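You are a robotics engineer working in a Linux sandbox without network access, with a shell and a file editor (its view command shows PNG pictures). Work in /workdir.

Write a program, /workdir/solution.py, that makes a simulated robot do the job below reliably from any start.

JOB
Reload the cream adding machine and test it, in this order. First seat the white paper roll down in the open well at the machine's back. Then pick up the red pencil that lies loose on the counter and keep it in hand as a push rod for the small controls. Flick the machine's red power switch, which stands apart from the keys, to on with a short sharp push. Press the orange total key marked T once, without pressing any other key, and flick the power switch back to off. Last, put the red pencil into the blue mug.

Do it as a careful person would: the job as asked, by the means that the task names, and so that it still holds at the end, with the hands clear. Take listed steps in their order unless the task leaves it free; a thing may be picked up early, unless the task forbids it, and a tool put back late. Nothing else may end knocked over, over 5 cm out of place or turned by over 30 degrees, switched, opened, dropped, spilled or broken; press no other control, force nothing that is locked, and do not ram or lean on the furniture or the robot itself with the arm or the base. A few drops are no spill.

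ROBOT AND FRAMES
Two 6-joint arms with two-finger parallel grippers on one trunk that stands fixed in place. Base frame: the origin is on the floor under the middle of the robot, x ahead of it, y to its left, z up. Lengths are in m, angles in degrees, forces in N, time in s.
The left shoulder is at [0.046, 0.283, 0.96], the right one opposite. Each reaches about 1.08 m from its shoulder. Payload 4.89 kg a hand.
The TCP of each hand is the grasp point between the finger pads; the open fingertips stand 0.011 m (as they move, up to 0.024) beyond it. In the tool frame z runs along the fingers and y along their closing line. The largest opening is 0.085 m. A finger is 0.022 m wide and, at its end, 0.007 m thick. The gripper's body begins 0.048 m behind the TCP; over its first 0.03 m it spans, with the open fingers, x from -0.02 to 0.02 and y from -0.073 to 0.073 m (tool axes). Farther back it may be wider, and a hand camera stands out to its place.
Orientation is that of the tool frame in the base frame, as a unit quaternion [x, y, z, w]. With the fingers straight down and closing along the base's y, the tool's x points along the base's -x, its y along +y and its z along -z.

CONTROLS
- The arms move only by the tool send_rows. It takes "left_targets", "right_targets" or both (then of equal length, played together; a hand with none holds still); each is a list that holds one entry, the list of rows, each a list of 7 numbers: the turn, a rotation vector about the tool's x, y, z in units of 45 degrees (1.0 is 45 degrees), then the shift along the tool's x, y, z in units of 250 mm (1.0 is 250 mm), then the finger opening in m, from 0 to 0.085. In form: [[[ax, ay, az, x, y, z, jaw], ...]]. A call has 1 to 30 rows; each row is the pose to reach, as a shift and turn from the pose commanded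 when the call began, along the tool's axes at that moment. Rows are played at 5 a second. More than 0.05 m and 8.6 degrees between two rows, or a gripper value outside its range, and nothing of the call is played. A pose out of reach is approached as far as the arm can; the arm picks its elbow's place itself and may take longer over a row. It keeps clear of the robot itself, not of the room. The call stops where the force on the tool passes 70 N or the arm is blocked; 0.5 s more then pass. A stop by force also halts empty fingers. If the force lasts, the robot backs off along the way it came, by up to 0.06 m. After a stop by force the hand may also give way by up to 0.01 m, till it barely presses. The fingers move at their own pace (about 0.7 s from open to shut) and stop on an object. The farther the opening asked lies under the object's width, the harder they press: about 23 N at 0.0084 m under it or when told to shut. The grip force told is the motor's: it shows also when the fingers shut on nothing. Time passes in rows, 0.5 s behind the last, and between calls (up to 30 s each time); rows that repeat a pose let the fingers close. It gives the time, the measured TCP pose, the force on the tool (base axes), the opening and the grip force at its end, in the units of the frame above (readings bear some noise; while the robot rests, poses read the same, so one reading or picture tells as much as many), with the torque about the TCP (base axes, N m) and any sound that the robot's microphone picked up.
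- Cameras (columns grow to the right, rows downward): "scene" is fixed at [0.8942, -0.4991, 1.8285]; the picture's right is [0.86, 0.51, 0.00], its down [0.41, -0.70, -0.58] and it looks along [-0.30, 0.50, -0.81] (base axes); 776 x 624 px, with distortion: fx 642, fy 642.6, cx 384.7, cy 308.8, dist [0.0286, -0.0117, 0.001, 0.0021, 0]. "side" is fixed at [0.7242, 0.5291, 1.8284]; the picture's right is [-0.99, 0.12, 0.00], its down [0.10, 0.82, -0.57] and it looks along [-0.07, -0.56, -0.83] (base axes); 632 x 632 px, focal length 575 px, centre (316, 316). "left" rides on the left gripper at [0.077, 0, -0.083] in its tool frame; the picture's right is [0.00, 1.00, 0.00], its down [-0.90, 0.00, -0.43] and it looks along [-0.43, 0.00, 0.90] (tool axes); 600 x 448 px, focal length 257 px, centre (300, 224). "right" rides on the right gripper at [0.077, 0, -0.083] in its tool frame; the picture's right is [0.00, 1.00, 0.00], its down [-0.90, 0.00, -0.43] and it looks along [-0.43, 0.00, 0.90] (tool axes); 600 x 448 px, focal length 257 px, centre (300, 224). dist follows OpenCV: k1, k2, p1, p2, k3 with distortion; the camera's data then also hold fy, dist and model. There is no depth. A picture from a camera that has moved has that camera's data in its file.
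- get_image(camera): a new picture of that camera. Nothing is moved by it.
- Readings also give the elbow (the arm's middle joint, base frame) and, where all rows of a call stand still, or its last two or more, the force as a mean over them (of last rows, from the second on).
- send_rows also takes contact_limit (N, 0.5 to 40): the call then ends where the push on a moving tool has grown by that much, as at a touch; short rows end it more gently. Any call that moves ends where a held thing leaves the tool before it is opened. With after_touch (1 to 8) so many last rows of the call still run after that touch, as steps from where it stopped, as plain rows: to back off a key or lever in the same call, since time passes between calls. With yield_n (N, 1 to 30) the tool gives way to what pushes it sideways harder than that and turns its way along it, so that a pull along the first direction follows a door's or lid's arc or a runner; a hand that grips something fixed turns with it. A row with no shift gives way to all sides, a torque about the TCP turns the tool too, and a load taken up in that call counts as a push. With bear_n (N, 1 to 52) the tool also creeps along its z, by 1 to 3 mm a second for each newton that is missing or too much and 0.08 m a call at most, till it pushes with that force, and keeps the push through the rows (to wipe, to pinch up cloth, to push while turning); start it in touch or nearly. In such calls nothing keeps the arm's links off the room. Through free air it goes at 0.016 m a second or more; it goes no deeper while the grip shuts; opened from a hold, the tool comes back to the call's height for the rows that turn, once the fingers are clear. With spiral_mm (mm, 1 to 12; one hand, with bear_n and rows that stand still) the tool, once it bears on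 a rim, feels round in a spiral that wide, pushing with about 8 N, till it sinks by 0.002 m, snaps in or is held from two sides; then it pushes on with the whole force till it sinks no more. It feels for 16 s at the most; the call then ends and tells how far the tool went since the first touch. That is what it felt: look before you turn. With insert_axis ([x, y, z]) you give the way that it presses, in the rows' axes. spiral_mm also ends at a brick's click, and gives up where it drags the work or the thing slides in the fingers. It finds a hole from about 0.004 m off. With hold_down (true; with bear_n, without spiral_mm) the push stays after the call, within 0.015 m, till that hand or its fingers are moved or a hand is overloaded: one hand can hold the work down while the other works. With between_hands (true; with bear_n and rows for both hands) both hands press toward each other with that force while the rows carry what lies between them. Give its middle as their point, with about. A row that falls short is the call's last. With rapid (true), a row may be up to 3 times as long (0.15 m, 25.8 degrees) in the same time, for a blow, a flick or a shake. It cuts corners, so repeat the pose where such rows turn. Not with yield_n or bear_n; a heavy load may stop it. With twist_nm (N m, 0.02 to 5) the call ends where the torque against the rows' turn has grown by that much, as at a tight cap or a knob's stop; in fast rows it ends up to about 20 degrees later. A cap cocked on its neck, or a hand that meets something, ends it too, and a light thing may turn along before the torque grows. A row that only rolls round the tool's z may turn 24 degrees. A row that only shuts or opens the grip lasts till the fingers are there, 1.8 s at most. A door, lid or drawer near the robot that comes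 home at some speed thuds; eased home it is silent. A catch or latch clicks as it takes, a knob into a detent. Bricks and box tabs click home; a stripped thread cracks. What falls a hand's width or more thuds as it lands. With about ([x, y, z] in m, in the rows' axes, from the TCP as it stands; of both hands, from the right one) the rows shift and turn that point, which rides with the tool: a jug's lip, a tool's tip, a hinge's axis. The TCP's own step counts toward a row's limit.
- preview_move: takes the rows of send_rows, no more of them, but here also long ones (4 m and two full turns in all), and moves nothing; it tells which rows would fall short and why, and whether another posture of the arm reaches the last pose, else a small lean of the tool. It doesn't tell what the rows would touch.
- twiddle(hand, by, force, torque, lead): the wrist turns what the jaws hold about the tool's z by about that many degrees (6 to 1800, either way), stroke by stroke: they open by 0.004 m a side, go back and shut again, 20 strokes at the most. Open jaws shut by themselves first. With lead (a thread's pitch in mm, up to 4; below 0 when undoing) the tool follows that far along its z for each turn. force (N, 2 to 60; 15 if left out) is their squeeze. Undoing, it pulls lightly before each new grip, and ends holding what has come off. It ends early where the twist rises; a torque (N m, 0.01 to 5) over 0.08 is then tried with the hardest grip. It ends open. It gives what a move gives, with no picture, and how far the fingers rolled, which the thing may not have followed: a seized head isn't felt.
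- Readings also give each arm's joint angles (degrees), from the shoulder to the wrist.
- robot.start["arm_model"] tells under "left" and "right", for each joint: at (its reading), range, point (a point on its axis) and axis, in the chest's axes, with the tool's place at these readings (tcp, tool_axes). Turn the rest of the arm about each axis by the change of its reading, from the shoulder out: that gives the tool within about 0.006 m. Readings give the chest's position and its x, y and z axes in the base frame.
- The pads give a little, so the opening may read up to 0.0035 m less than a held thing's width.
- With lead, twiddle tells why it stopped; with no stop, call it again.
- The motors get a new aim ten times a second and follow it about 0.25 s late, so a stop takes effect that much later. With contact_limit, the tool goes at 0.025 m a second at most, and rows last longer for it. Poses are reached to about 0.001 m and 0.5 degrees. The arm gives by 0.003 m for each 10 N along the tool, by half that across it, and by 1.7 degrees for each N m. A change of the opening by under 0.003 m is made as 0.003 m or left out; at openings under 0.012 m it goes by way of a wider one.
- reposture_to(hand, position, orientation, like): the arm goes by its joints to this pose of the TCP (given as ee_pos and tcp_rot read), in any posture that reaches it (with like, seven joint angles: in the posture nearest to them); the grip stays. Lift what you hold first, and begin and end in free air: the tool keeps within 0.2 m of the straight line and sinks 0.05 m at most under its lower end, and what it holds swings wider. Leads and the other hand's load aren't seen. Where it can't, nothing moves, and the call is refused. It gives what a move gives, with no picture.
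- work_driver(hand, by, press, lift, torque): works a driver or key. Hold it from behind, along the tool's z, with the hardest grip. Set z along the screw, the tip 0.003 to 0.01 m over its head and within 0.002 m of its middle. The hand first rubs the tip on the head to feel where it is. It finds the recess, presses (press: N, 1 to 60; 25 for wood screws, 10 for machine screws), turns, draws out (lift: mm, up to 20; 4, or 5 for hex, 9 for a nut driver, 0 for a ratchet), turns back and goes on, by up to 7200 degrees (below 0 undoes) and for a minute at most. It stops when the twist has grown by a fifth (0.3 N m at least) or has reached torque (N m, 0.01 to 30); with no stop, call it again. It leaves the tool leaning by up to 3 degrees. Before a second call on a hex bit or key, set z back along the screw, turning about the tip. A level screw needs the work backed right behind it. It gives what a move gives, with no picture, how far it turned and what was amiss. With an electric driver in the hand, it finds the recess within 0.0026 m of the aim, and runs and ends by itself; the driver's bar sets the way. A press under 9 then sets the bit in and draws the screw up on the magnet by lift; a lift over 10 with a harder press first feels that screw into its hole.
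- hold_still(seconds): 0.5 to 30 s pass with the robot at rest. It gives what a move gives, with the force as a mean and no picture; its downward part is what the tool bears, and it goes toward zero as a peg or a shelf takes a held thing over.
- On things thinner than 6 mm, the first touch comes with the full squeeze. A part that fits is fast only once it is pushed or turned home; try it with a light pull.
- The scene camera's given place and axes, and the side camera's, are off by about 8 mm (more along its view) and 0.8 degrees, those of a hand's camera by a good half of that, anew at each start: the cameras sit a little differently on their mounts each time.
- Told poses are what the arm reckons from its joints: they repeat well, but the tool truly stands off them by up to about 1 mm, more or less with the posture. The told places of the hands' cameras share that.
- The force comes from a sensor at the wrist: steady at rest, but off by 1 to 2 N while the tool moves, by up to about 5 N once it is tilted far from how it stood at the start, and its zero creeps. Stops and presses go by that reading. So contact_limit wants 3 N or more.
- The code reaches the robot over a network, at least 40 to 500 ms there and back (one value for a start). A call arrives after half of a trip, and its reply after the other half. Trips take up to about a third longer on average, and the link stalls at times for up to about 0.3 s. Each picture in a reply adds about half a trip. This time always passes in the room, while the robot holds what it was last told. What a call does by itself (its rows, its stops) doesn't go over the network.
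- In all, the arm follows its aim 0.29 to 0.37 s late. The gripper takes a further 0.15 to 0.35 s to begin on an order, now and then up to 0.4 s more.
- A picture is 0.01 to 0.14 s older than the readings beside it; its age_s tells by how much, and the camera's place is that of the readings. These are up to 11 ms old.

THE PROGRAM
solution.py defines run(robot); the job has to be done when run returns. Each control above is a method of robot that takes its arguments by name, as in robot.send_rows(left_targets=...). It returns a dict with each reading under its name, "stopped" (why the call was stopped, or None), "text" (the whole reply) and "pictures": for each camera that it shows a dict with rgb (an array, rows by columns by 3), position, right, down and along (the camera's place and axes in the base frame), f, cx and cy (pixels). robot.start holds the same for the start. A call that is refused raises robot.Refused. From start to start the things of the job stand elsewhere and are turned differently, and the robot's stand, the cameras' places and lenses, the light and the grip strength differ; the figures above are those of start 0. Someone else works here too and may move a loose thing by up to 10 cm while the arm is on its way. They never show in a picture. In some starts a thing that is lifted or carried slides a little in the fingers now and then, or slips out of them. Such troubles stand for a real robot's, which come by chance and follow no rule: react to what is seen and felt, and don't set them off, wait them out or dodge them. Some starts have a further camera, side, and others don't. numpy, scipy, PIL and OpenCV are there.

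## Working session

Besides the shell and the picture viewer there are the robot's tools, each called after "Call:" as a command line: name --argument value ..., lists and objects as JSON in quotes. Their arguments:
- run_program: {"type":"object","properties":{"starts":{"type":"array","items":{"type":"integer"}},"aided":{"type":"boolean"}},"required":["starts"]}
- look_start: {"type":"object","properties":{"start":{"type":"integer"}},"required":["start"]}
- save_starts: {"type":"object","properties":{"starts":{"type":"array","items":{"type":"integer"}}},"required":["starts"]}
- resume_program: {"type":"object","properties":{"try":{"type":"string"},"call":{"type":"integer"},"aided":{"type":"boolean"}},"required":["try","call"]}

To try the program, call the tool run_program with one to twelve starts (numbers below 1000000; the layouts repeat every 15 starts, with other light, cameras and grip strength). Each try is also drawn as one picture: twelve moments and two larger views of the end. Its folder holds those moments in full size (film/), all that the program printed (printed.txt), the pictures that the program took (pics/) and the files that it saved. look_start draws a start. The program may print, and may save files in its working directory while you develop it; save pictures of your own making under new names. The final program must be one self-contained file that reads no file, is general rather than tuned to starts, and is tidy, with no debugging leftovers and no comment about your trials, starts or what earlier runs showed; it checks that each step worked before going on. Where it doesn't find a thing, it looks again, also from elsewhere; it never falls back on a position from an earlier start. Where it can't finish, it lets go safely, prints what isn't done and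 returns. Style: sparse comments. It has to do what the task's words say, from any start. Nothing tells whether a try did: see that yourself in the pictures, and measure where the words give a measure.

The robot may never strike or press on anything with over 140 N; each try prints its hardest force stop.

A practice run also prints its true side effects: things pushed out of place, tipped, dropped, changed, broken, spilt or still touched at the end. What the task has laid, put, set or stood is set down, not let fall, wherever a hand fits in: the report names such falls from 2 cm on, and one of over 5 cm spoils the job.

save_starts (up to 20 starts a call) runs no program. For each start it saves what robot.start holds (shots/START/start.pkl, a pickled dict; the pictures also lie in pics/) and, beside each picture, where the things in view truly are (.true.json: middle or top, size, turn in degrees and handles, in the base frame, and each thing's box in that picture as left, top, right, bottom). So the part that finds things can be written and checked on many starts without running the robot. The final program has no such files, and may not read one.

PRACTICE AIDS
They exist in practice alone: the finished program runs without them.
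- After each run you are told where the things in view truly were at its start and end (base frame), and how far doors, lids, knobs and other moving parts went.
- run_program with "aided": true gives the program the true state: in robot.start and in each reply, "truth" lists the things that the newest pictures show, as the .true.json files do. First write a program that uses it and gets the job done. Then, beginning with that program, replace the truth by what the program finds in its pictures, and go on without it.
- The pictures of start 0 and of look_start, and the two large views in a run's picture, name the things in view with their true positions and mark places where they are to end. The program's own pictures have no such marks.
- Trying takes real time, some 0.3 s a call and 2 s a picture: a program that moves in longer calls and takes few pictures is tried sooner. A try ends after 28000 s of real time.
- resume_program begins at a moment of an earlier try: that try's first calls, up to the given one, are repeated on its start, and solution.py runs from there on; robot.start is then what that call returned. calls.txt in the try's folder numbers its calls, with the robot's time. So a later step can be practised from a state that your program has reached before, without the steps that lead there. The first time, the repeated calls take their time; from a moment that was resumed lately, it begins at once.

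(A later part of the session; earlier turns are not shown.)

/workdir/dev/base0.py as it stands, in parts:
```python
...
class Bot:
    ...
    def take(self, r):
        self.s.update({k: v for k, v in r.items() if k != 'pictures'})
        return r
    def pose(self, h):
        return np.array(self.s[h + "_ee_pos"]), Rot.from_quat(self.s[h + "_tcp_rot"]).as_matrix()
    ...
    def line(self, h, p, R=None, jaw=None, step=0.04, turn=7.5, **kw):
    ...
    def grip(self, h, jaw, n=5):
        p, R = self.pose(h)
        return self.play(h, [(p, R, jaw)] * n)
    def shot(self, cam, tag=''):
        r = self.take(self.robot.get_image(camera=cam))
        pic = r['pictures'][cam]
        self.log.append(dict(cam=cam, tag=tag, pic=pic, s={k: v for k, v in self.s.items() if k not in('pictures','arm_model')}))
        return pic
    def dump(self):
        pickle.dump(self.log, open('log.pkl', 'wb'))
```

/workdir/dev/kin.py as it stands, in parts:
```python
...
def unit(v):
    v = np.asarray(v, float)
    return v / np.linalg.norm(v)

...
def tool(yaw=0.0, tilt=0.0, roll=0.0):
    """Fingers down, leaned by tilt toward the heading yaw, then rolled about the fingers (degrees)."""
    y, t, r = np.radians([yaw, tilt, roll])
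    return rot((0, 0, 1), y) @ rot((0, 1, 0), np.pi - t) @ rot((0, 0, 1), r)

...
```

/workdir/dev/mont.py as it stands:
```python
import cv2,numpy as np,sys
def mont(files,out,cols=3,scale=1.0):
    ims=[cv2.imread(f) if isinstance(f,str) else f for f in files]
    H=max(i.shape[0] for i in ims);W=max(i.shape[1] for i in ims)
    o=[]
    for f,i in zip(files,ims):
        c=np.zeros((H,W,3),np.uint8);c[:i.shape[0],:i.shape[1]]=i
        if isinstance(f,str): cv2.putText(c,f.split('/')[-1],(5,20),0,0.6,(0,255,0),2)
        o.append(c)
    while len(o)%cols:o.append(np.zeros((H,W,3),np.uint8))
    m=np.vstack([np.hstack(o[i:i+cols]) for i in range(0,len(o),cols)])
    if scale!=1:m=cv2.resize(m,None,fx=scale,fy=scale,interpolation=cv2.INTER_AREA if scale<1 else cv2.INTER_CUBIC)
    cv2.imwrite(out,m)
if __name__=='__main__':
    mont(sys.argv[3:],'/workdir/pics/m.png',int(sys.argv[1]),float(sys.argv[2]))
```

```bash
cd /workdir; head -22 runs/003_start0/printed.txt; ls runs/003_start0/pics/*.png | head -20; python3 dev/mont.py 3 1 $(ls runs/003_start0/pics/*.png | grep -v 000_ | head -12)
```

```text
q1 [ -10.9   28.    67.5   90.4   65.5 -102. ]
q1 [ 26.8  32.6  63.6  96.3  90.  107.8]
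 8.4 None [0.6404, 0.0239, 0.9154] F [-0.3, 0.2, 0.3] T [-0.03, -0.04, -0.02] 0.0257 0.0 []
touch 11.1 stopped in row 9 (right hand): the force on the tool changed by as much as was asked; the commanded pose now lies on the row's line, as far along as the tool got [0.6416, 0.0244, 0.9035] F [-0.7, -0.3, 0.9] T [0.05, -0.09, 0.01] 0.0257 0.1 ["stopped in row 9 (right hand): the force on the tool changed by as much as was asked; the commanded pose now lies on the row's line, as far along as the tool got"]
up 12.0 None [0.641, 0.024, 0.9056] F [-0.7, 0.2, 0.2] T [0.0, -0.1, -0.02] 0.0257 0.2 []
grip 14.3 None [0.6411, 0.024, 0.9066] F [-0.9, 0.0, 2.6] T [-0.02, -0.04, -0.02] 0.007 23.1 []
lift 15.9 None [0.6414, 0.0242, 1.0319] F [-0.3, 0.4, -0.6] T [-0.04, -0.05, -0.01] 0.007 23.1 []
{'centre': [0.647, -0.012, 1.009], 'yaw': -81.0, 'tilt': 15, 'foot_top_z': [1.005, 1.013]}
q1 [ 30.8  40.6  72.7 161.  113.8  20.2]
over 19.8 None [0.7868, 0.055, 1.0522] F [-1.1, 0.8, -0.5] T [-0.13, -0.15, -0.07] 0.0066 22.5 []
{'centre': [0.828, 0.055, 1.067], 'yaw': 0.0, 'tilt': 53, 'foot_top_z': [0.995, 1.138]}
over 21.2 None [0.83, 0.0783, 1.0009] F [-1.0, 0.7, 0.7] T [-0.11, 0.01, -0.05] 0.0066 22.7 []
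{'centre': [0.871, 0.078, 1.016], 'yaw': 1.0, 'tilt': 54, 'foot_top_z': [0.944, 1.088]}
gap 23.8 None [0.8307, 0.0783, 0.9713] F [-1.2, 0.9, 0.1] T [-0.14, -0.09, -0.07] 0.0066 22.8 []
{'centre': [0.872, 0.078, 0.986], 'yaw': 0.0, 'tilt': 53, 'foot_top_z': [0.915, 1.058]}
push 2 26.5 None [0.831, 0.0762, 0.9709] F [-0.9, 0.9, 0.6] T [-0.11, -0.01, -0.07] 0.0066 22.5 []
{'centre': [0.82, 0.064, 0.921], 'now': 0.0}
push 4 28.6 None [0.8306, 0.0743, 0.9711] F [-0.9, 1.0, 0.2] T [-0.14, -0.05, -0.08] 0.0066 22.2 []
{'centre': [0.82, 0.064, 0.921], 'now': 0.0}
push 6 30.8 None [0.83, 0.0732, 0.9711] F [-0.2, 5.6, -0.1] T [0.07, -0.05, -0.09] 0.007 22.4 []
{'centre': [0.82, 0.064, 0.921], 'now': 0.0003}
push 8 33.0 None [0.8312, 0.0689, 0.9712] F [-0.4, 2.1, 0.0] T [-0.04, 0.0, -0.06] 0.0066 22.6 []
runs/003_start0/pics/000_left.png
runs/003_start0/pics/000_right.png
runs/003_start0/pics/000_scene.png
runs/003_start0/pics/000_side.png
runs/003_start0/pics/004_right.png
runs/003_start0/pics/006_right.png
runs/003_start0/pics/011_right.png
runs/003_start0/pics/013_right.png
runs/003_start0/pics/016_right.png
runs/003_start0/pics/017_left.png
runs/003_start0/pics/019_right.png
runs/003_start0/pics/020_left.png
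runs/003_start0/pics/022_right.png
runs/003_start0/pics/023_left.png
runs/003_start0/pics/024_scene.png
runs/003_start0/pics/025_side.png
runs/003_start0/pics/028_right.png
runs/003_start0/pics/031_right.png
runs/003_start0/pics/035_right.png
runs/003_start0/pics/038_right.png
```

View /workdir/pics/m.png

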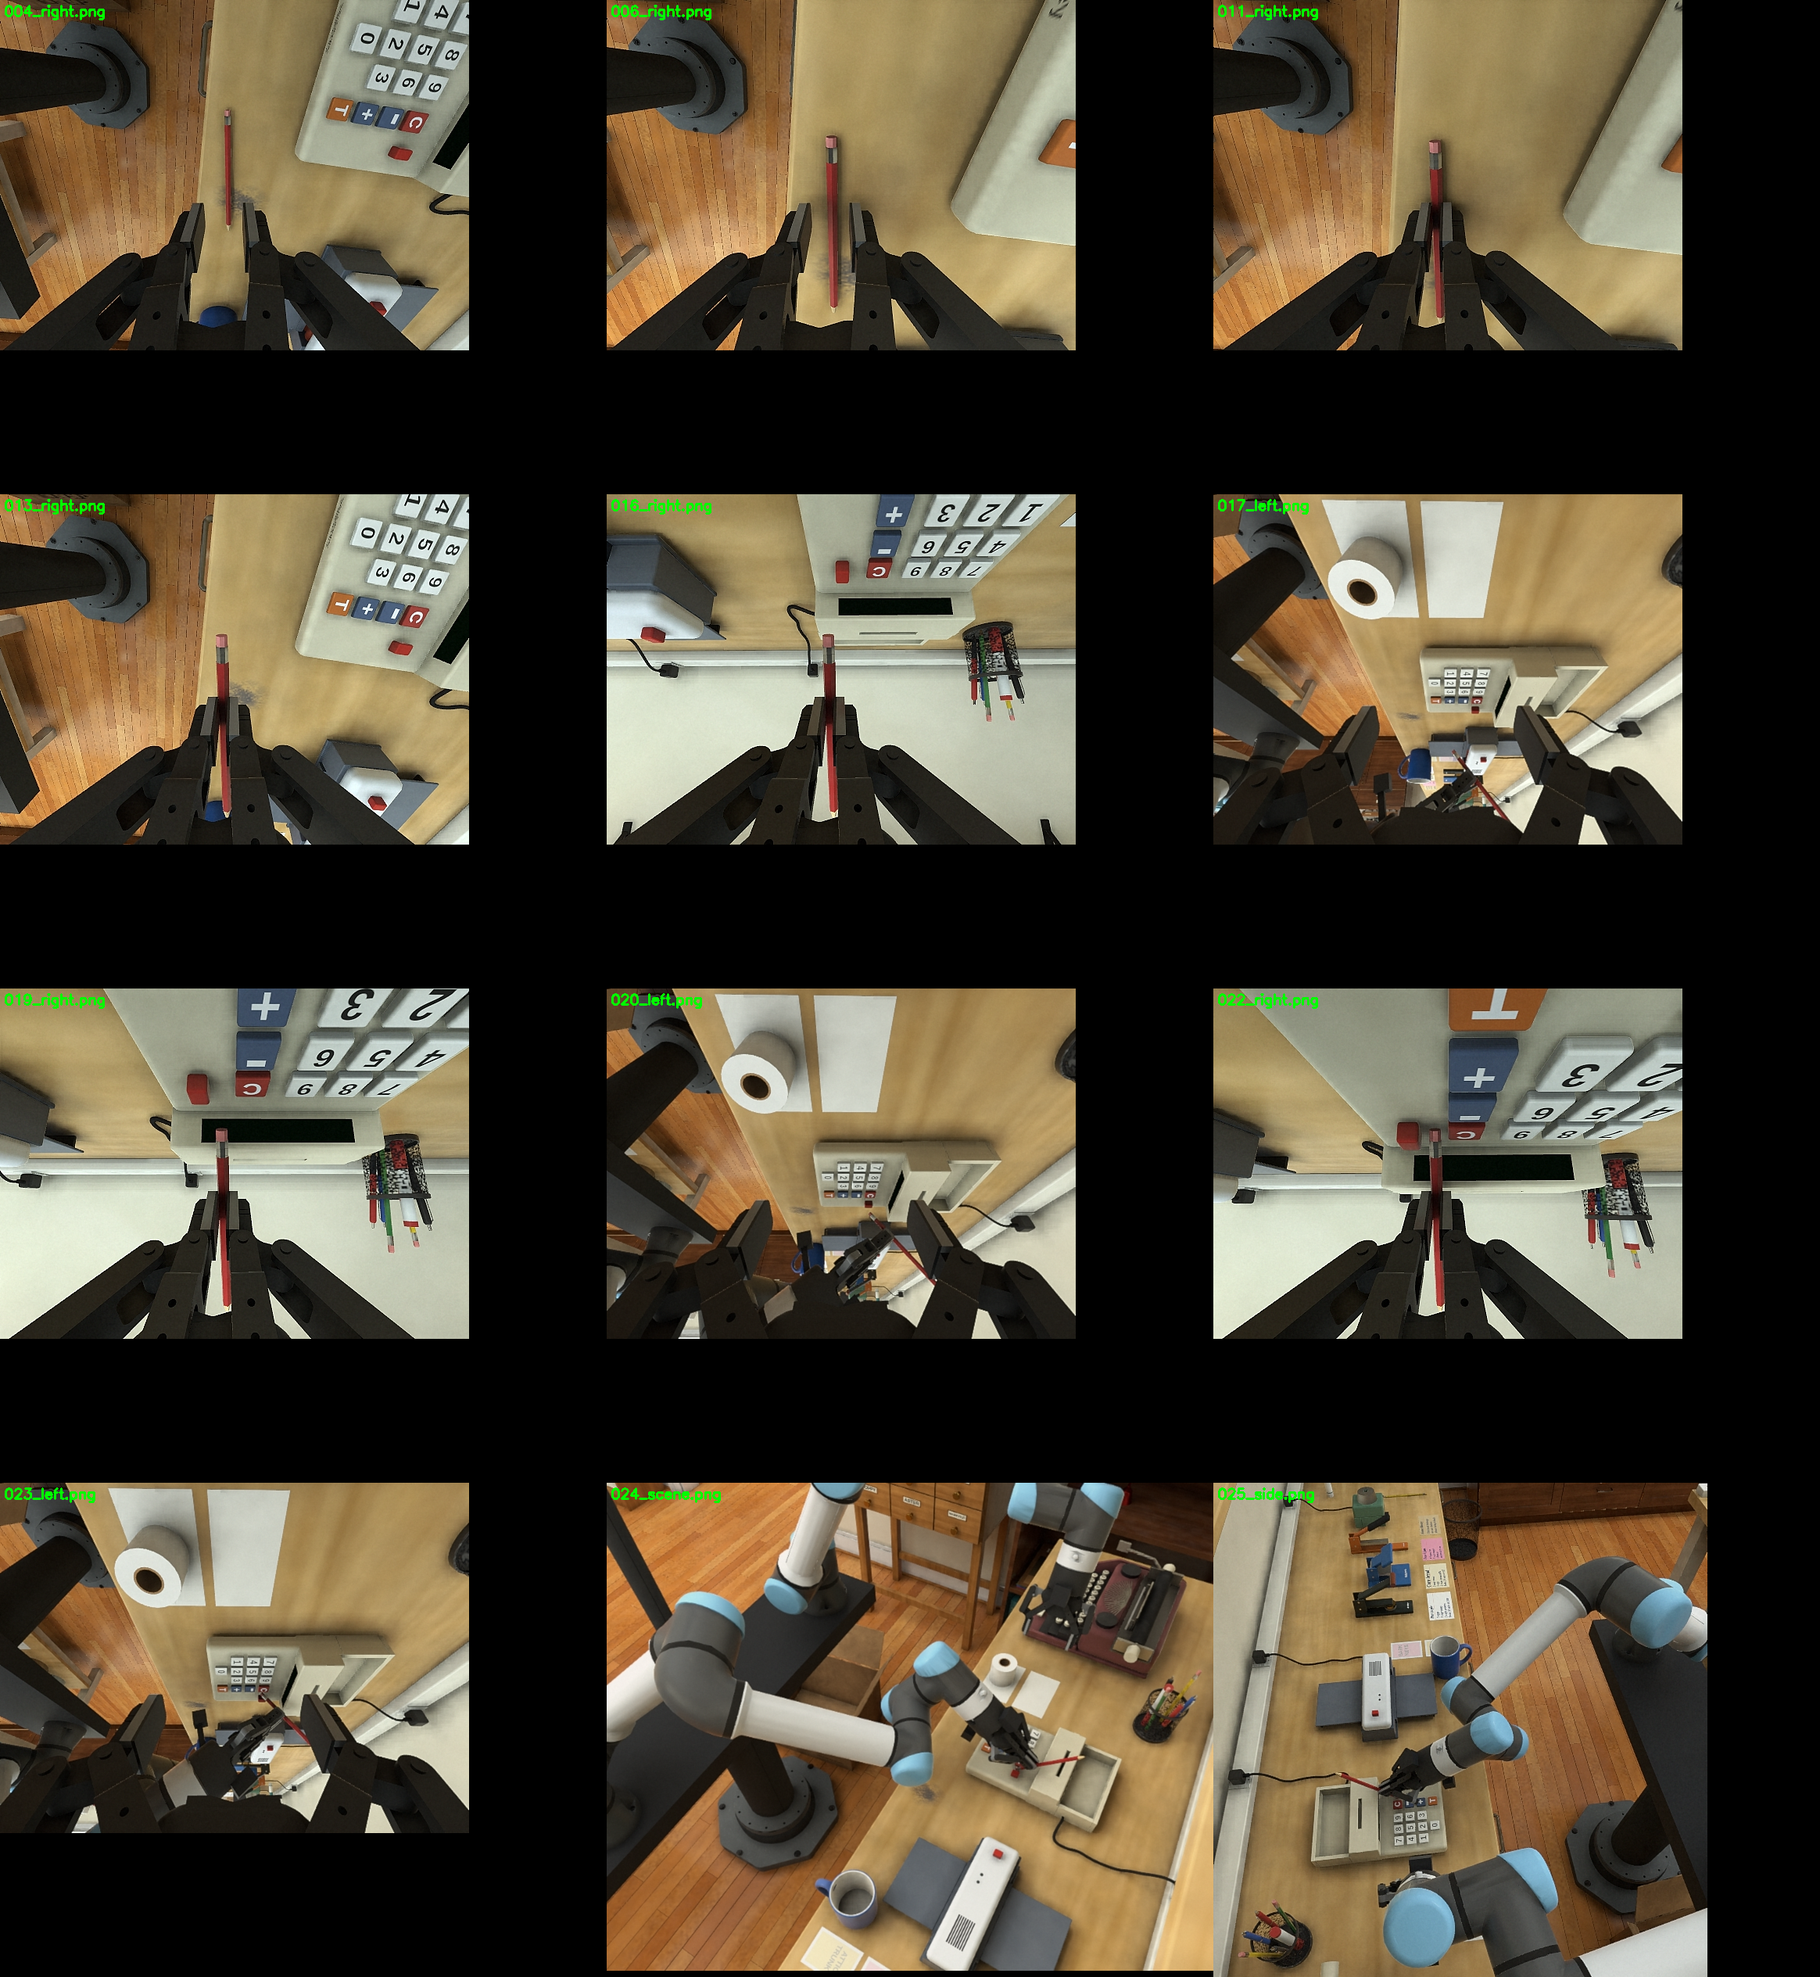

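```bash
cd /workdir/dev && cat > e3.py <<'E'
np.set_printoptions(precision=4,suppress=True,linewidth=200)
def brief(b,h,r,tag=''):
    print(tag, r['t'], (r['stopped'] or '')[:30], r[h+'_ee_pos'], 'F',r[h+'_contact_force'], r[h+'_gripper_width'], r[h+'_grasp_force'], [l[:100] for l in r['text'].split('\n') if not l.startswith(('t:','left','right','chest','stopped'))])
def tr(b,name):
    for t in b.s.get('truth',[]):
        if t['name']==name: return {k:v for k,v in t.items() if k not in('box','name','moves','axis','shut_open','size','handles')}
def rel(b,h,steps,**kw):
    R=b.pose(h)[1]
    rows=[[0,0,0,*map(float,R.T@np.array(s)/0.25),b.jaw[h]] for s in steps]
    return b.take(b.robot.send_rows(**{h+'_targets':[rows]},**kw))
def run(robot):
    b = Bot(robot)
    T = {t['name']: t for t in robot.start['truth']}
    k = np.array(T['adding machine total key']['handles'][0])
    w = k+(0.216,0.024,-0.024)
    c = np.array(T['paper roll']['centre'])
    H='left'
    b.line(H,k+(0.07,0.02,0.10),tool(0,5,0)); b.shot(H,'mach')
    b.line(H,k+(0.03,0.03,0.10),tool(-80,10,0)); b.shot(H,'mach')
    b.line(H,k+(-0.02,0.03,0.12),tool(0,35,180)); b.shot(H,'mach')
    R=tool(15,38,180)
    g=np.array([c[0],c[1],0.920])
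    b.line(H,g+(-0.04,0,0.12),R); b.shot(H,'roll'); print(tr(b,'paper roll'))
    c=np.array(tr(b,'paper roll')['centre']); g=np.array([c[0],c[1],0.920])
    b.line(H,g-R[:,2]*0.06,R); b.shot(H,'roll'); print(tr(b,'paper roll'))
    c=np.array(tr(b,'paper roll')['centre']); g=np.array([c[0],c[1],0.920])
    r=b.line(H,g-R[:,2]*0.008,R,step=0.015); brief(b,H,r,'at roll')
    r=b.grip(H,0.05); brief(b,H,r,'grip'); b.shot(H,'rollheld'); print(tr(b,'paper roll'))
    off=R.T@(np.array([c[0],c[1],0.881])-b.pose(H)[0])
    R=tool(0,38,180)
    r=b.line(H,b.pose(H)[0]+(0,0,0.02))
    r=b.line(H,k+(0.17,0.17,-0.02)-R@off,R); brief(b,H,r,'side'); b.shot(H,'rollheld'); print(tr(b,'paper roll'))
    r=b.line(H,k+(0.216,0.17,0.035)-R@off,R)
    r=b.line(H,w+(0,0,0.058)-R@off,R); brief(b,H,r,'over'); b.shot(H,'rollheld'); print(tr(b,'paper roll'))
    r=b.line(H,w+(0,0,-0.006)-R@off,R,step=0.003,contact_limit=5); brief(b,H,r,'down'); b.shot(H,'rollheld'); print(tr(b,'paper roll'))
    r=b.grip(H,0.085)
    r=b.line(H,b.pose(H)[0]-R[:,2]*0.05+(0,0,0.04)); b.shot(H,'rollwell'); print(tr(b,'paper roll'))
    b.line(H,k+(-0.1,0.3,0.2))
    H='right'
    b.line(H,k+(0.0,0.0,0.10),tool(20,15,0)); b.shot(H,'mach')
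    b.shot('scene')
    t=tr(b,'pencil') or T['pencil']
    p = np.array(t['centre']); yaw = t['yaw']
    if abs(yaw)>120: yaw=(yaw+360)%360-180
    d = np.array([np.cos(np.radians(yaw)), np.sin(np.radians(yaw)), 0])
    L = 0.047
    g = p - d*(0.0875-L)
    R = tool(yaw,0,0)
    b.line(H, g+(0,0,0.13), R, jaw=0.02)
    b.shot(H,'pencil'); print(tr(b,'pencil'))
    g = np.array(tr(b,'pencil')['centre']) - d*(0.0875-L)
    r=b.line(H, [g[0],g[1],0.88+0.040]); b.shot(H,'pencil'); print(tr(b,'pencil'))
    r=b.line(H, [g[0],g[1],0.88+0.018], step=0.0015, contact_limit=3); brief(b,H,r,'touch')
    b.jaw[H]=0
    r=rel(b,H,[(0,0,0.0003)]*5); brief(b,H,r,'grip')
    r=b.line(H, g+(0,0,0.15)); brief(b,H,r,'lift')
    b.shot(H,'held'); print(tr(b,'pencil'))
    R = tool(0,52,0)
    tip = np.array([L,0,0.0205])
    def go(q,**kw):
        return b.line(H, np.array(q)-R@tip, R, **kw)
    s = k+(0.074,-0.032,0.002)
    r=go(s+(0,0.03,0.08))
    end=s+(0,0.00975-0.012,-0.0035); v=np.array([0,-0.045,-0.0135])
    r=go(end-v); brief(b,H,r,'ready'); b.shot(H,'held'); print(tr(b,'pencil'))
    r=rel(b,H,[v,v,v+(0,0.005,0.02)],rapid=True); brief(b,H,r,'flick'); b.shot(H,'held'); print(tr(b,'adding machine switch'),tr(b,'pencil'))
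    r=go(s+(0,0,0.04))
    R = tool(0,68,0)
    r=go(k+(0,0,0.04))
    r=go(k+(0,0,0.006));  r=b.take(robot.hold_still(seconds=0.5)); brief(b,H,r,'over key'); b.shot(H,'held')
    for i in range(8):
        r=rel(b,H,[(0,0,-0.001)]*3); brief(b,H,r,'key %d'%i); b.shot(H,'key'); print(tr(b,'adding machine total key'))
        if r[H+'_contact_force'][2]>7: break
    r=rel(b,H,[(0,0,0.02),(0,0,0.04)])
    R = tool(0,52,0)
    r=go(s+(0,-0.03,0.05))
    end=s+(0,-0.00975,-0.0035); v=np.array([0,0.045,-0.0135])
    r=go(end-v); brief(b,H,r,'ready'); b.shot(H,'held'); print(tr(b,'pencil'))
    r=rel(b,H,[v,v,v+(0,-0.005,0.02)],rapid=True); brief(b,H,r,'flick'); b.shot(H,'held'); print(tr(b,'adding machine switch'),tr(b,'pencil'))
    r=go(s+(0,0,0.12))
    m=np.array(T['mug']['centre']); hd=np.array(T['mug']['handles'][0]); m[:2]-=0.019*unit((hd-m)[:2]); m[2]=0.89
    b.line(H,m+(0.05,0,0.2),tool(0,0,0)); b.shot(H,'mug'); print(tr(b,'mug'))
    b.line('left',[m[0],m[1]+0.30,1.15],tool(-90,10,0)); b.shot('left','mug')
    tip=np.array([L-0.175,0,0.0205])
    R=tool(35,66,180)
    b.line(H,m+(0,0,0.30),R)
    r=go(m+(0,0,0.11)); brief(b,H,r,'over mug'); b.shot('left','mug'); b.shot(H,'held'); print(tr(b,'pencil'))
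    u=np.array([np.cos(np.radians(35)),np.sin(np.radians(35)),0])
    r=go(m-0.019*u+(0,0,0.02),step=0.015)
    r=go(m-0.019*u+(0,0,-0.01),step=0.002,contact_limit=3); brief(b,H,r,'in mug'); b.shot('left','mug'); print(tr(b,'pencil'))
    b.grip(H,0.03)
    b.line(H,b.pose(H)[0]-R[:,2]*0.08); b.shot('left','mugend'); b.shot(H,'mugend'); print(tr(b,'pencil'))
    b.dump()
E
cat kin.py base0.py e3.py > ../solution.py
```

```text
(no output)
```

Call:
run_program --starts '[0]' --aided true

```text
start 0: the program ran to its end; ended at 106 s after 84 calls; force stops 0; side effects: none; picture: runs/004_start0/film.png
truly, at the start (base frame, m): paper roll middle [0.681, 0.325, 0.909], turned -154.0 degrees; adding machine roll well top [0.958, 0.12, 0.896], turned -90.0 degrees; pencil middle [0.647, -0.013, 0.883], turned -81.0 degrees; adding machine switch middle [0.82, 0.064, 0.921], slid to 0.0 (shut 0.0, open 0.012); adding machine total key middle [0.742, 0.096, 0.917], slid to -0.0 (shut 0.0, open 0.003); mug middle [0.655, -0.322, 0.927], turned -172.0 degrees; adding machine zero key middle [0.742, 0.154, 0.917], slid to -0.0 (shut 0.0, open 0.003); blank card middle [0.685, 0.32, 0.88], turned -90.0 degrees; adding machine one key middle [0.768, 0.18, 0.917], slid to -0.0 (shut 0.0, open 0.003); adding machine two key middle [0.768, 0.154, 0.917], slid to -0.0 (shut 0.0, open 0.003); adding machine three key middle [0.768, 0.128, 0.917], slid to -0.0 (shut 0.0, open 0.003); adding machine four key middle [0.794, 0.18, 0.917], slid to -0.0 (shut 0.0, open 0.003); adding machine plus key middle [0.768, 0.096, 0.917], slid to -0.0 (shut 0.0, open 0.003); adding machine five key middle [0.794, 0.154, 0.917], slid to -0.0 (shut 0.0, open 0.003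); adding machine six key middle [0.794, 0.128, 0.917], slid to -0.0 (shut 0.0, open 0.003); adding machine seven key middle [0.82, 0.18, 0.917], slid to -0.0 (shut 0.0, open 0.003)
truly, at the end (base frame, m): paper roll middle [0.774, 0.286, 0.909], turned 173.0 degrees; adding machine roll well top [0.958, 0.12, 0.896], turned -90.0 degrees; pencil middle [0.69, -0.307, 0.96], turned -144.0 degrees; adding machine switch middle [0.82, 0.064, 0.921], slid to 0.0 (shut 0.0, open 0.012); adding machine total key middle [0.742, 0.096, 0.917], slid to -0.0 (shut 0.0, open 0.003); mug middle [0.655, -0.322, 0.927], turned -172.0 degrees; luggage tag pouch middle [0.68, -0.41, 0.88], turned -90.0 degrees; luggage tag pouch middle [0.78, -0.41, 0.88], turned -90.0 degrees; adding machine plus key middle [0.768, 0.096, 0.917], slid to -0.0 (shut 0.0, open 0.003); laminator front upper roller middle [0.838, -0.22, 0.917], turned to -0.0 degrees (shut 0.0, open 360.0); adding machine minus key middle [0.794, 0.096, 0.917], slid to -0.0 (shut 0.0, open 0.003); laminator switch middle [0.86, -0.129, 0.962], slid to 0.0 (shut 0.0, open 0.012); adding machine three key middle [0.768, 0.128, 0.917], slid to -0.0 (shut 0.0, open 0.003); laminator front lower roller middle [0.838, -0.22, 0.901], turned to 0.0 degrees (shut 0.0, open 360.0); recipe card middle [0.665, -0.59, 0.88], turned -90.0 degrees; adding machine zero key middle [0.742, 0.154, 0.917], slid to -0.0 (shut 0.0, open 0.003)
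truly, parts that move: adding machine switch slides from 0 (shut) to 12 (open) mm: 0 at the start, 0 to 12 on the way, 0 at the end; adding machine total key slides from 0 (shut) to 3 (open) mm: -0 at the start, -0 to 2.2 on the way, -0 at the end; adding machine zero key slides from 0 (shut) to 3 (open) mm: -0 at the start, -0 to -0 on the way, -0 at the end; adding machine one key slides from 0 (shut) to 3 (open) mm: -0 at the start, -0 to -0 on the way, -0 at the end; adding machine two key slides from 0 (shut) to 3 (open) mm: -0 at the start, -0 to -0 on the way, -0 at the end; adding machine three key slides from 0 (shut) to 3 (open) mm: -0 at the start, -0 to -0 on the way, -0 at the end; adding machine four key slides from 0 (shut) to 3 (open) mm: -0 at the start, -0 to -0 on the way, -0 at the end; adding machine plus key slides from 0 (shut) to 3 (open) mm: -0 at the start, -0 to -0 on the way, -0 at the end
1.0, 'tilt': 0, 'foot_top_z': [1.009, 1.016]}
q1 [ 31.7  48.6  58.2 154.3 114.4  20.8]
ready 57.4  [0.8284, 0.1071, 0.9819] F [-0.7, 1.0, 0.2] 0.0074 23.1 []
{'centre': [0.869, 0.107, 1.001], 'yaw': 0.0, 'tilt': 52, 'foot_top_z': [0.93, 1.072]}
flick 58.8  [0.8294, 0.0662, 0.988] F [-0.2, 1.1, -0.5] 0.007 22.8 ['heard: click']
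{'centre': [0.82, 0.052, 0.921], 'now': 0.012} {'centre': [0.87, 0.066, 1.008], 'yaw': 0.0, 'tilt': 58, 'foot_top_z': [0.937, 1.079]}
over key 63.1  [0.7409, 0.0963, 0.9772] F [-1.0, 1.1, -0.1] 0.0066 22.1 []
key 0 64.6  [0.7411, 0.0964, 0.9764] F [-1.1, 1.0, 0.5] 0.0066 22.7 []
{'centre': [0.742, 0.096, 0.917], 'now': -0.0}
key 1 66.1  [0.741, 0.0963, 0.9752] F [-0.8, 0.9, 0.0] 0.0066 22.6 []
{'centre': [0.742, 0.096, 0.917], 'now': -0.0}
key 2 67.5  [0.7409, 0.0965, 0.9743] F [-1.4, 1.1, -0.5] 0.0066 22.1 []
{'centre': [0.742, 0.096, 0.917], 'now': -0.0}
key 3 69.0  [0.741, 0.0964, 0.9733] F [-1.4, 1.2, -0.2] 0.0066 23.1 []
{'centre': [0.742, 0.096, 0.917], 'now': -0.0}
key 4 70.4  [0.7409, 0.0963, 0.9722] F [-1.3, 1.1, -0.3] 0.0066 23.1 []
{'centre': [0.742, 0.096, 0.917], 'now': -0.0}
key 5 71.9  [0.741, 0.0962, 0.9716] F [-0.9, 1.1, 1.2] 0.0066 22.6 []
{'centre': [0.742, 0.096, 0.916], 'now': 0.0006}
key 6 73.3  [0.7409, 0.0962, 0.9706] F [-1.2, 0.7, 2.0] 0.0066 23.3 []
{'centre': [0.742, 0.096, 0.915], 'now': 0.0017}
key 7 74.8  [0.7407, 0.0962, 0.9697] F [-1.2, 0.7, 2.5] 0.0066 23.1 ['heard: click']
{'centre': [0.742, 0.096, 0.915], 'now': 0.0022}
ready 78.4  [0.8295, 0.0097, 0.982] F [-1.1, 0.7, 0.3] 0.0066 22.9 []
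{'centre': [0.87, 0.009, 0.999], 'yaw': 0.0, 'tilt': 56, 'foot_top_z': [0.93, 1.069]}
flick 79.9  [0.8301, 0.0495, 0.9874] F [-0.4, 0.8, -0.5] 0.0066 22.9 ['heard: click']
{'centre': [0.82, 0.064, 0.921], 'now': 0.0} {'centre': [0.87, 0.049, 1.005], 'yaw': 0.0, 'tilt': 56, 'foot_top_z': [0.936, 1.074]}
{'centre': [0.655, -0.322, 0.927], 'yaw': -172.0, 'tilt': 0, 'foot_top_z': [0.88, 0.975]}
q1 [ 22.4  33.2  47.1  84.1  80.8 -67.3]
q1 [-21.5  -0.2 116.6 167.5  40.4 148.4]
over mug 95.9  [0.7002, -0.2993, 1.1256] F [-2.5, 0.7, 1.1] 0.0066 23.1 []
{'centre': [0.703, -0.298, 1.081], 'yaw': -144.0, 'tilt': 72, 'foot_top_z': [0.997, 1.165]}
in mug 101.5 stopped in row 13 (right hand) [0.6859, -0.3112, 1.0145] F [-2.1, 1.1, 1.4] 0.0066 23.1 []
{'centre': [0.689, -0.309, 0.97], 'yaw': -146.0, 'tilt': 72, 'foot_top_z': [0.887, 1.054]}
{'centre': [0.69, -0.307, 0.96], 'yaw': -144.0, 'tilt': 61, 'foot_top_z': [0.886, 1.034]}
```

```bash
cd /workdir; head -32 runs/004_start0/printed.txt; sed -n 1,30p runs/004_start0/calls.txt | tr '\n' ';'; python3 - <<'E'
import pickle,sys
sys.path.insert(0,'dev')
from mont import mont
L=pickle.load(open('runs/004_start0/log.pkl','rb'))
mont([l['pic']['rgb'][...,::-1] for l in L if l['tag'] in('roll','rollheld','mug','mugend')],'pics/m.png',3,1)
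E
```

```text
q1 [  9.4  35.7  62.  101.   80.6 -70.3]
q1 [  16.4   20.8   95.6  150.3   99.3 -166.4]
{'centre': [0.681, 0.325, 0.909], 'yaw': -154.0, 'tilt': 0, 'foot_top_z': [0.881, 0.938]}
{'centre': [0.681, 0.325, 0.909], 'yaw': -154.0, 'tilt': 0, 'foot_top_z': [0.881, 0.938]}
at roll 15.6  [0.677, 0.3231, 0.9257] F [0.4, -2.0, 0.5] 0.085 0.1 []
grip 17.8  [0.677, 0.3231, 0.9255] F [-0.3, -2.3, 0.1] 0.0601 20.5 []
{'centre': [0.681, 0.324, 0.909], 'yaw': -154.0, 'tilt': 0, 'foot_top_z': [0.881, 0.938]}
side 20.4 stopped in row 5 (left hand):  [0.8429, 0.2808, 0.945] F [-0.5, -1.7, -0.1] 0.0503 0.0 []
{'centre': [0.774, 0.286, 0.909], 'yaw': 173.0, 'tilt': 0, 'foot_top_z': [0.881, 0.938]}
over 24.4  [0.9544, 0.1204, 0.9987] F [-0.2, -1.7, -0.5] 0.0503 0.1 []
{'centre': [0.774, 0.286, 0.909], 'yaw': 173.0, 'tilt': 0, 'foot_top_z': [0.881, 0.938]}
down 30.5  [0.9535, 0.1177, 0.9345] F [-0.7, -1.2, -0.6] 0.0503 0.1 []
{'centre': [0.774, 0.286, 0.909], 'yaw': 173.0, 'tilt': 0, 'foot_top_z': [0.881, 0.938]}
{'centre': [0.774, 0.286, 0.909], 'yaw': 173.0, 'tilt': 0, 'foot_top_z': [0.881, 0.938]}
q1 [ 27.1  33.3  65.6  98.8  90.  108.1]
{'centre': [0.647, -0.013, 0.883], 'yaw': -81.0, 'tilt': 0, 'foot_top_z': [0.88, 0.887]}
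{'centre': [0.647, -0.013, 0.883], 'yaw': -81.0, 'tilt': 0, 'foot_top_z': [0.88, 0.887]}
touch 48.8 stopped in row 13 (right hand) [0.6409, 0.0271, 0.9038] F [-0.4, -0.4, 1.2] 0.0203 0.5 []
grip 50.9  [0.6409, 0.0271, 0.904] F [0.0, -0.4, 1.1] 0.0082 22.9 []
lift 52.4  [0.6406, 0.0271, 1.0335] F [0.1, -0.2, -0.1] 0.0082 23.2 []
{'centre': [0.647, -0.013, 1.013], 'yaw': -81.0, 'tilt': 0, 'foot_top_z': [1.009, 1.016]}
q1 [ 31.7  48.6  58.2 154.3 114.4  20.8]
ready 57.4  [0.8284, 0.1071, 0.9819] F [-0.7, 1.0, 0.2] 0.0074 23.1 []
{'centre': [0.869, 0.107, 1.001], 'yaw': 0.0, 'tilt': 52, 'foot_top_z': [0.93, 1.072]}
flick 58.8  [0.8294, 0.0662, 0.988] F [-0.2, 1.1, -0.5] 0.007 22.8 ['heard: click']
{'centre': [0.82, 0.052, 0.921], 'now': 0.012} {'centre': [0.87, 0.066, 1.008], 'yaw': 0.0, 'tilt': 58, 'foot_top_z': [0.937, 1.079]}
over key 63.1  [0.7409, 0.0963, 0.9772] F [-1.0, 1.1, -0.1] 0.0066 22.1 []
key 0 64.6  [0.7411, 0.0964, 0.9764] F [-1.1, 1.0, 0.5] 0.0066 22.7 []
{'centre': [0.742, 0.096, 0.917], 'now': -0.0}
key 1 66.1  [0.741, 0.0963, 0.9752] F [-0.8, 0.9, 0.0] 0.0066 22.6 []
{'centre': [0.742, 0.096, 0.917], 'now': -0.0}
key 2 67.5  [0.7409, 0.0965, 0.9743] F [-1.4, 1.1, -0.5] 0.0066 22.1 []
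1 2.9 s send_rows;2 3.0 s get_image;3 6.3 s send_rows;4 6.4 s get_image;5 10.6 s send_rows;6 10.7 s get_image;7 12.7 s send_rows;8 12.8 s get_image;9 13.9 s send_rows;10 14.0 s get_image;11 15.6 s send_rows;12 17.8 s send_rows;13 17.9 s get_image;14 18.9 s send_rows;15 20.4 s send_rows;16 20.5 s get_image;17 21.9 s send_rows;18 24.4 s send_rows;19 24.5 s get_image;20 30.5 s send_rows;21 30.6 s get_image;22 32.8 s send_rows;23 34.1 s send_rows;24 34.2 s get_image;25 36.8 s send_rows;26 39.7 s send_rows;27 39.8 s get_image;28 39.9 s get_image;29 43.9 s send_rows;30 44.0 s get_image;
```

View /workdir/pics/m.png

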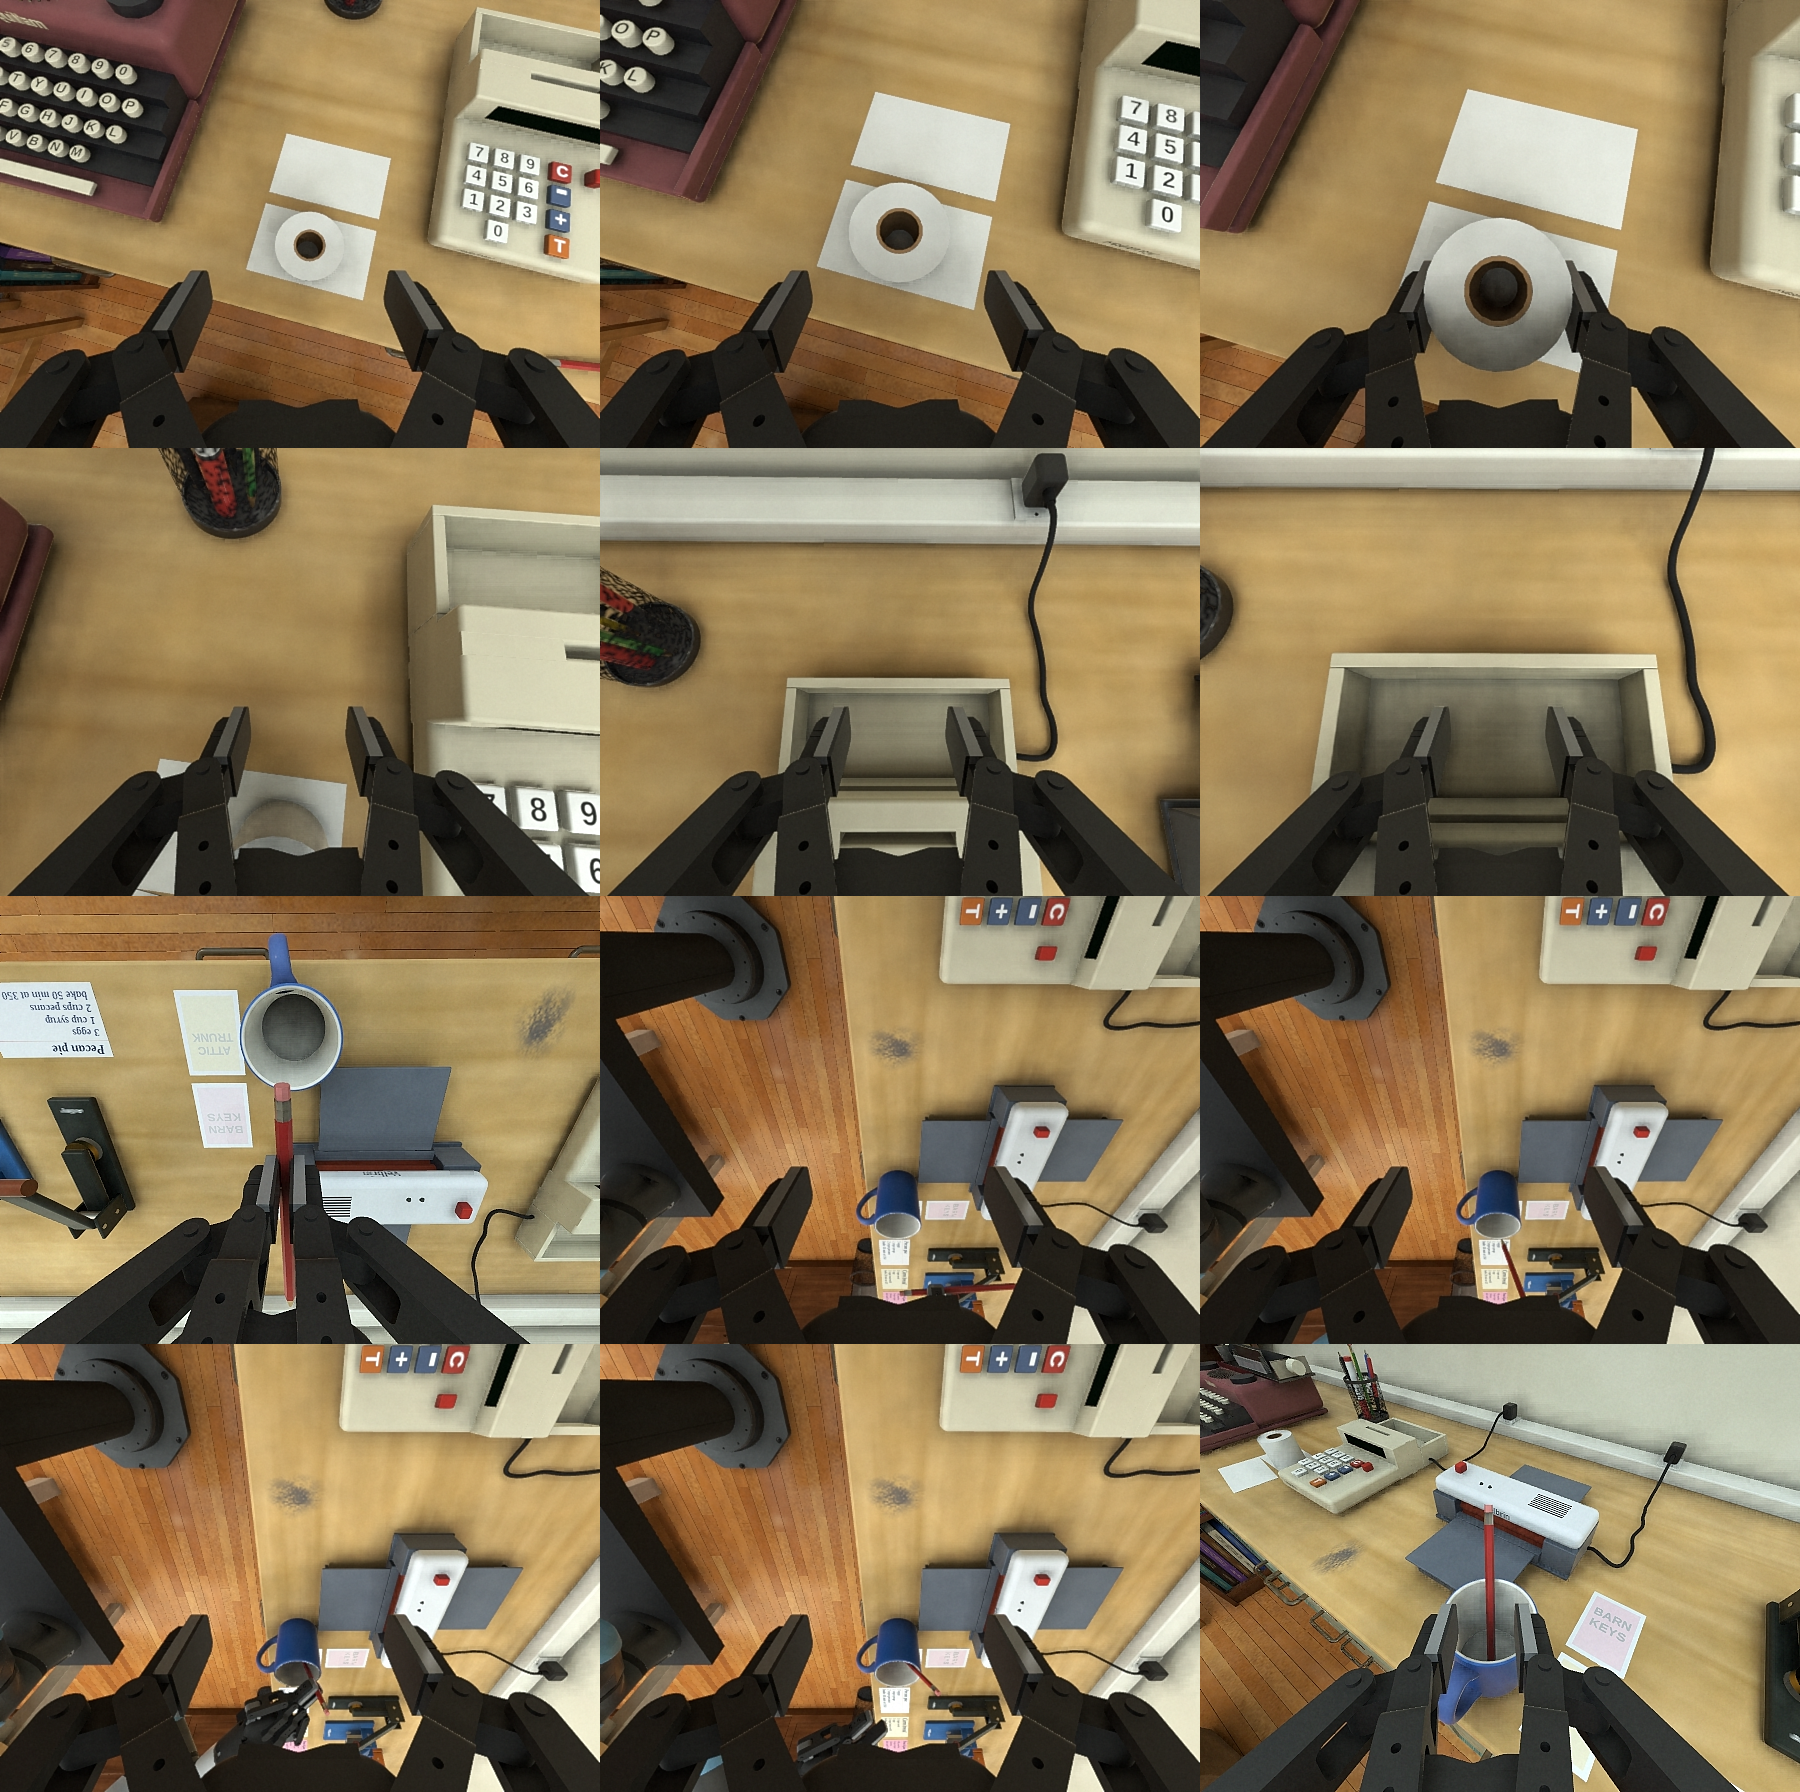

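```bash
cd /workdir/dev && python3 - <<'E'
s=open('e3.py').read()
s=s.replace("brief(b,H,r,'side');","brief(b,H,r,'side'); print(r['stopped']);")
s=s.replace("[v,v,v+(0,0.005,0.02)]","[v,v,v+(0,0.007,0.002),v+(0,0.008,0.025)]").replace("[v,v,v+(0,-0.005,0.02)]","[v,v,v+(0,-0.007,0.002),v+(0,-0.008,0.025)]")
s=s.replace("for i in range(8):","for i in range(10):").replace("b.shot(H,'key'); print(tr(b,'adding machine total key'))","pass").replace("[2]>7","[2]>5")
s=s.replace("R=tool(15,38,180)","R=tool(20,38,180)").replace("R=tool(35,66,180)","R=tool(35,63,180)")
open('e3.py','w').write(s)
E
cat kin.py base0.py e3.py > ../solution.py
```

```text
(no output)
```

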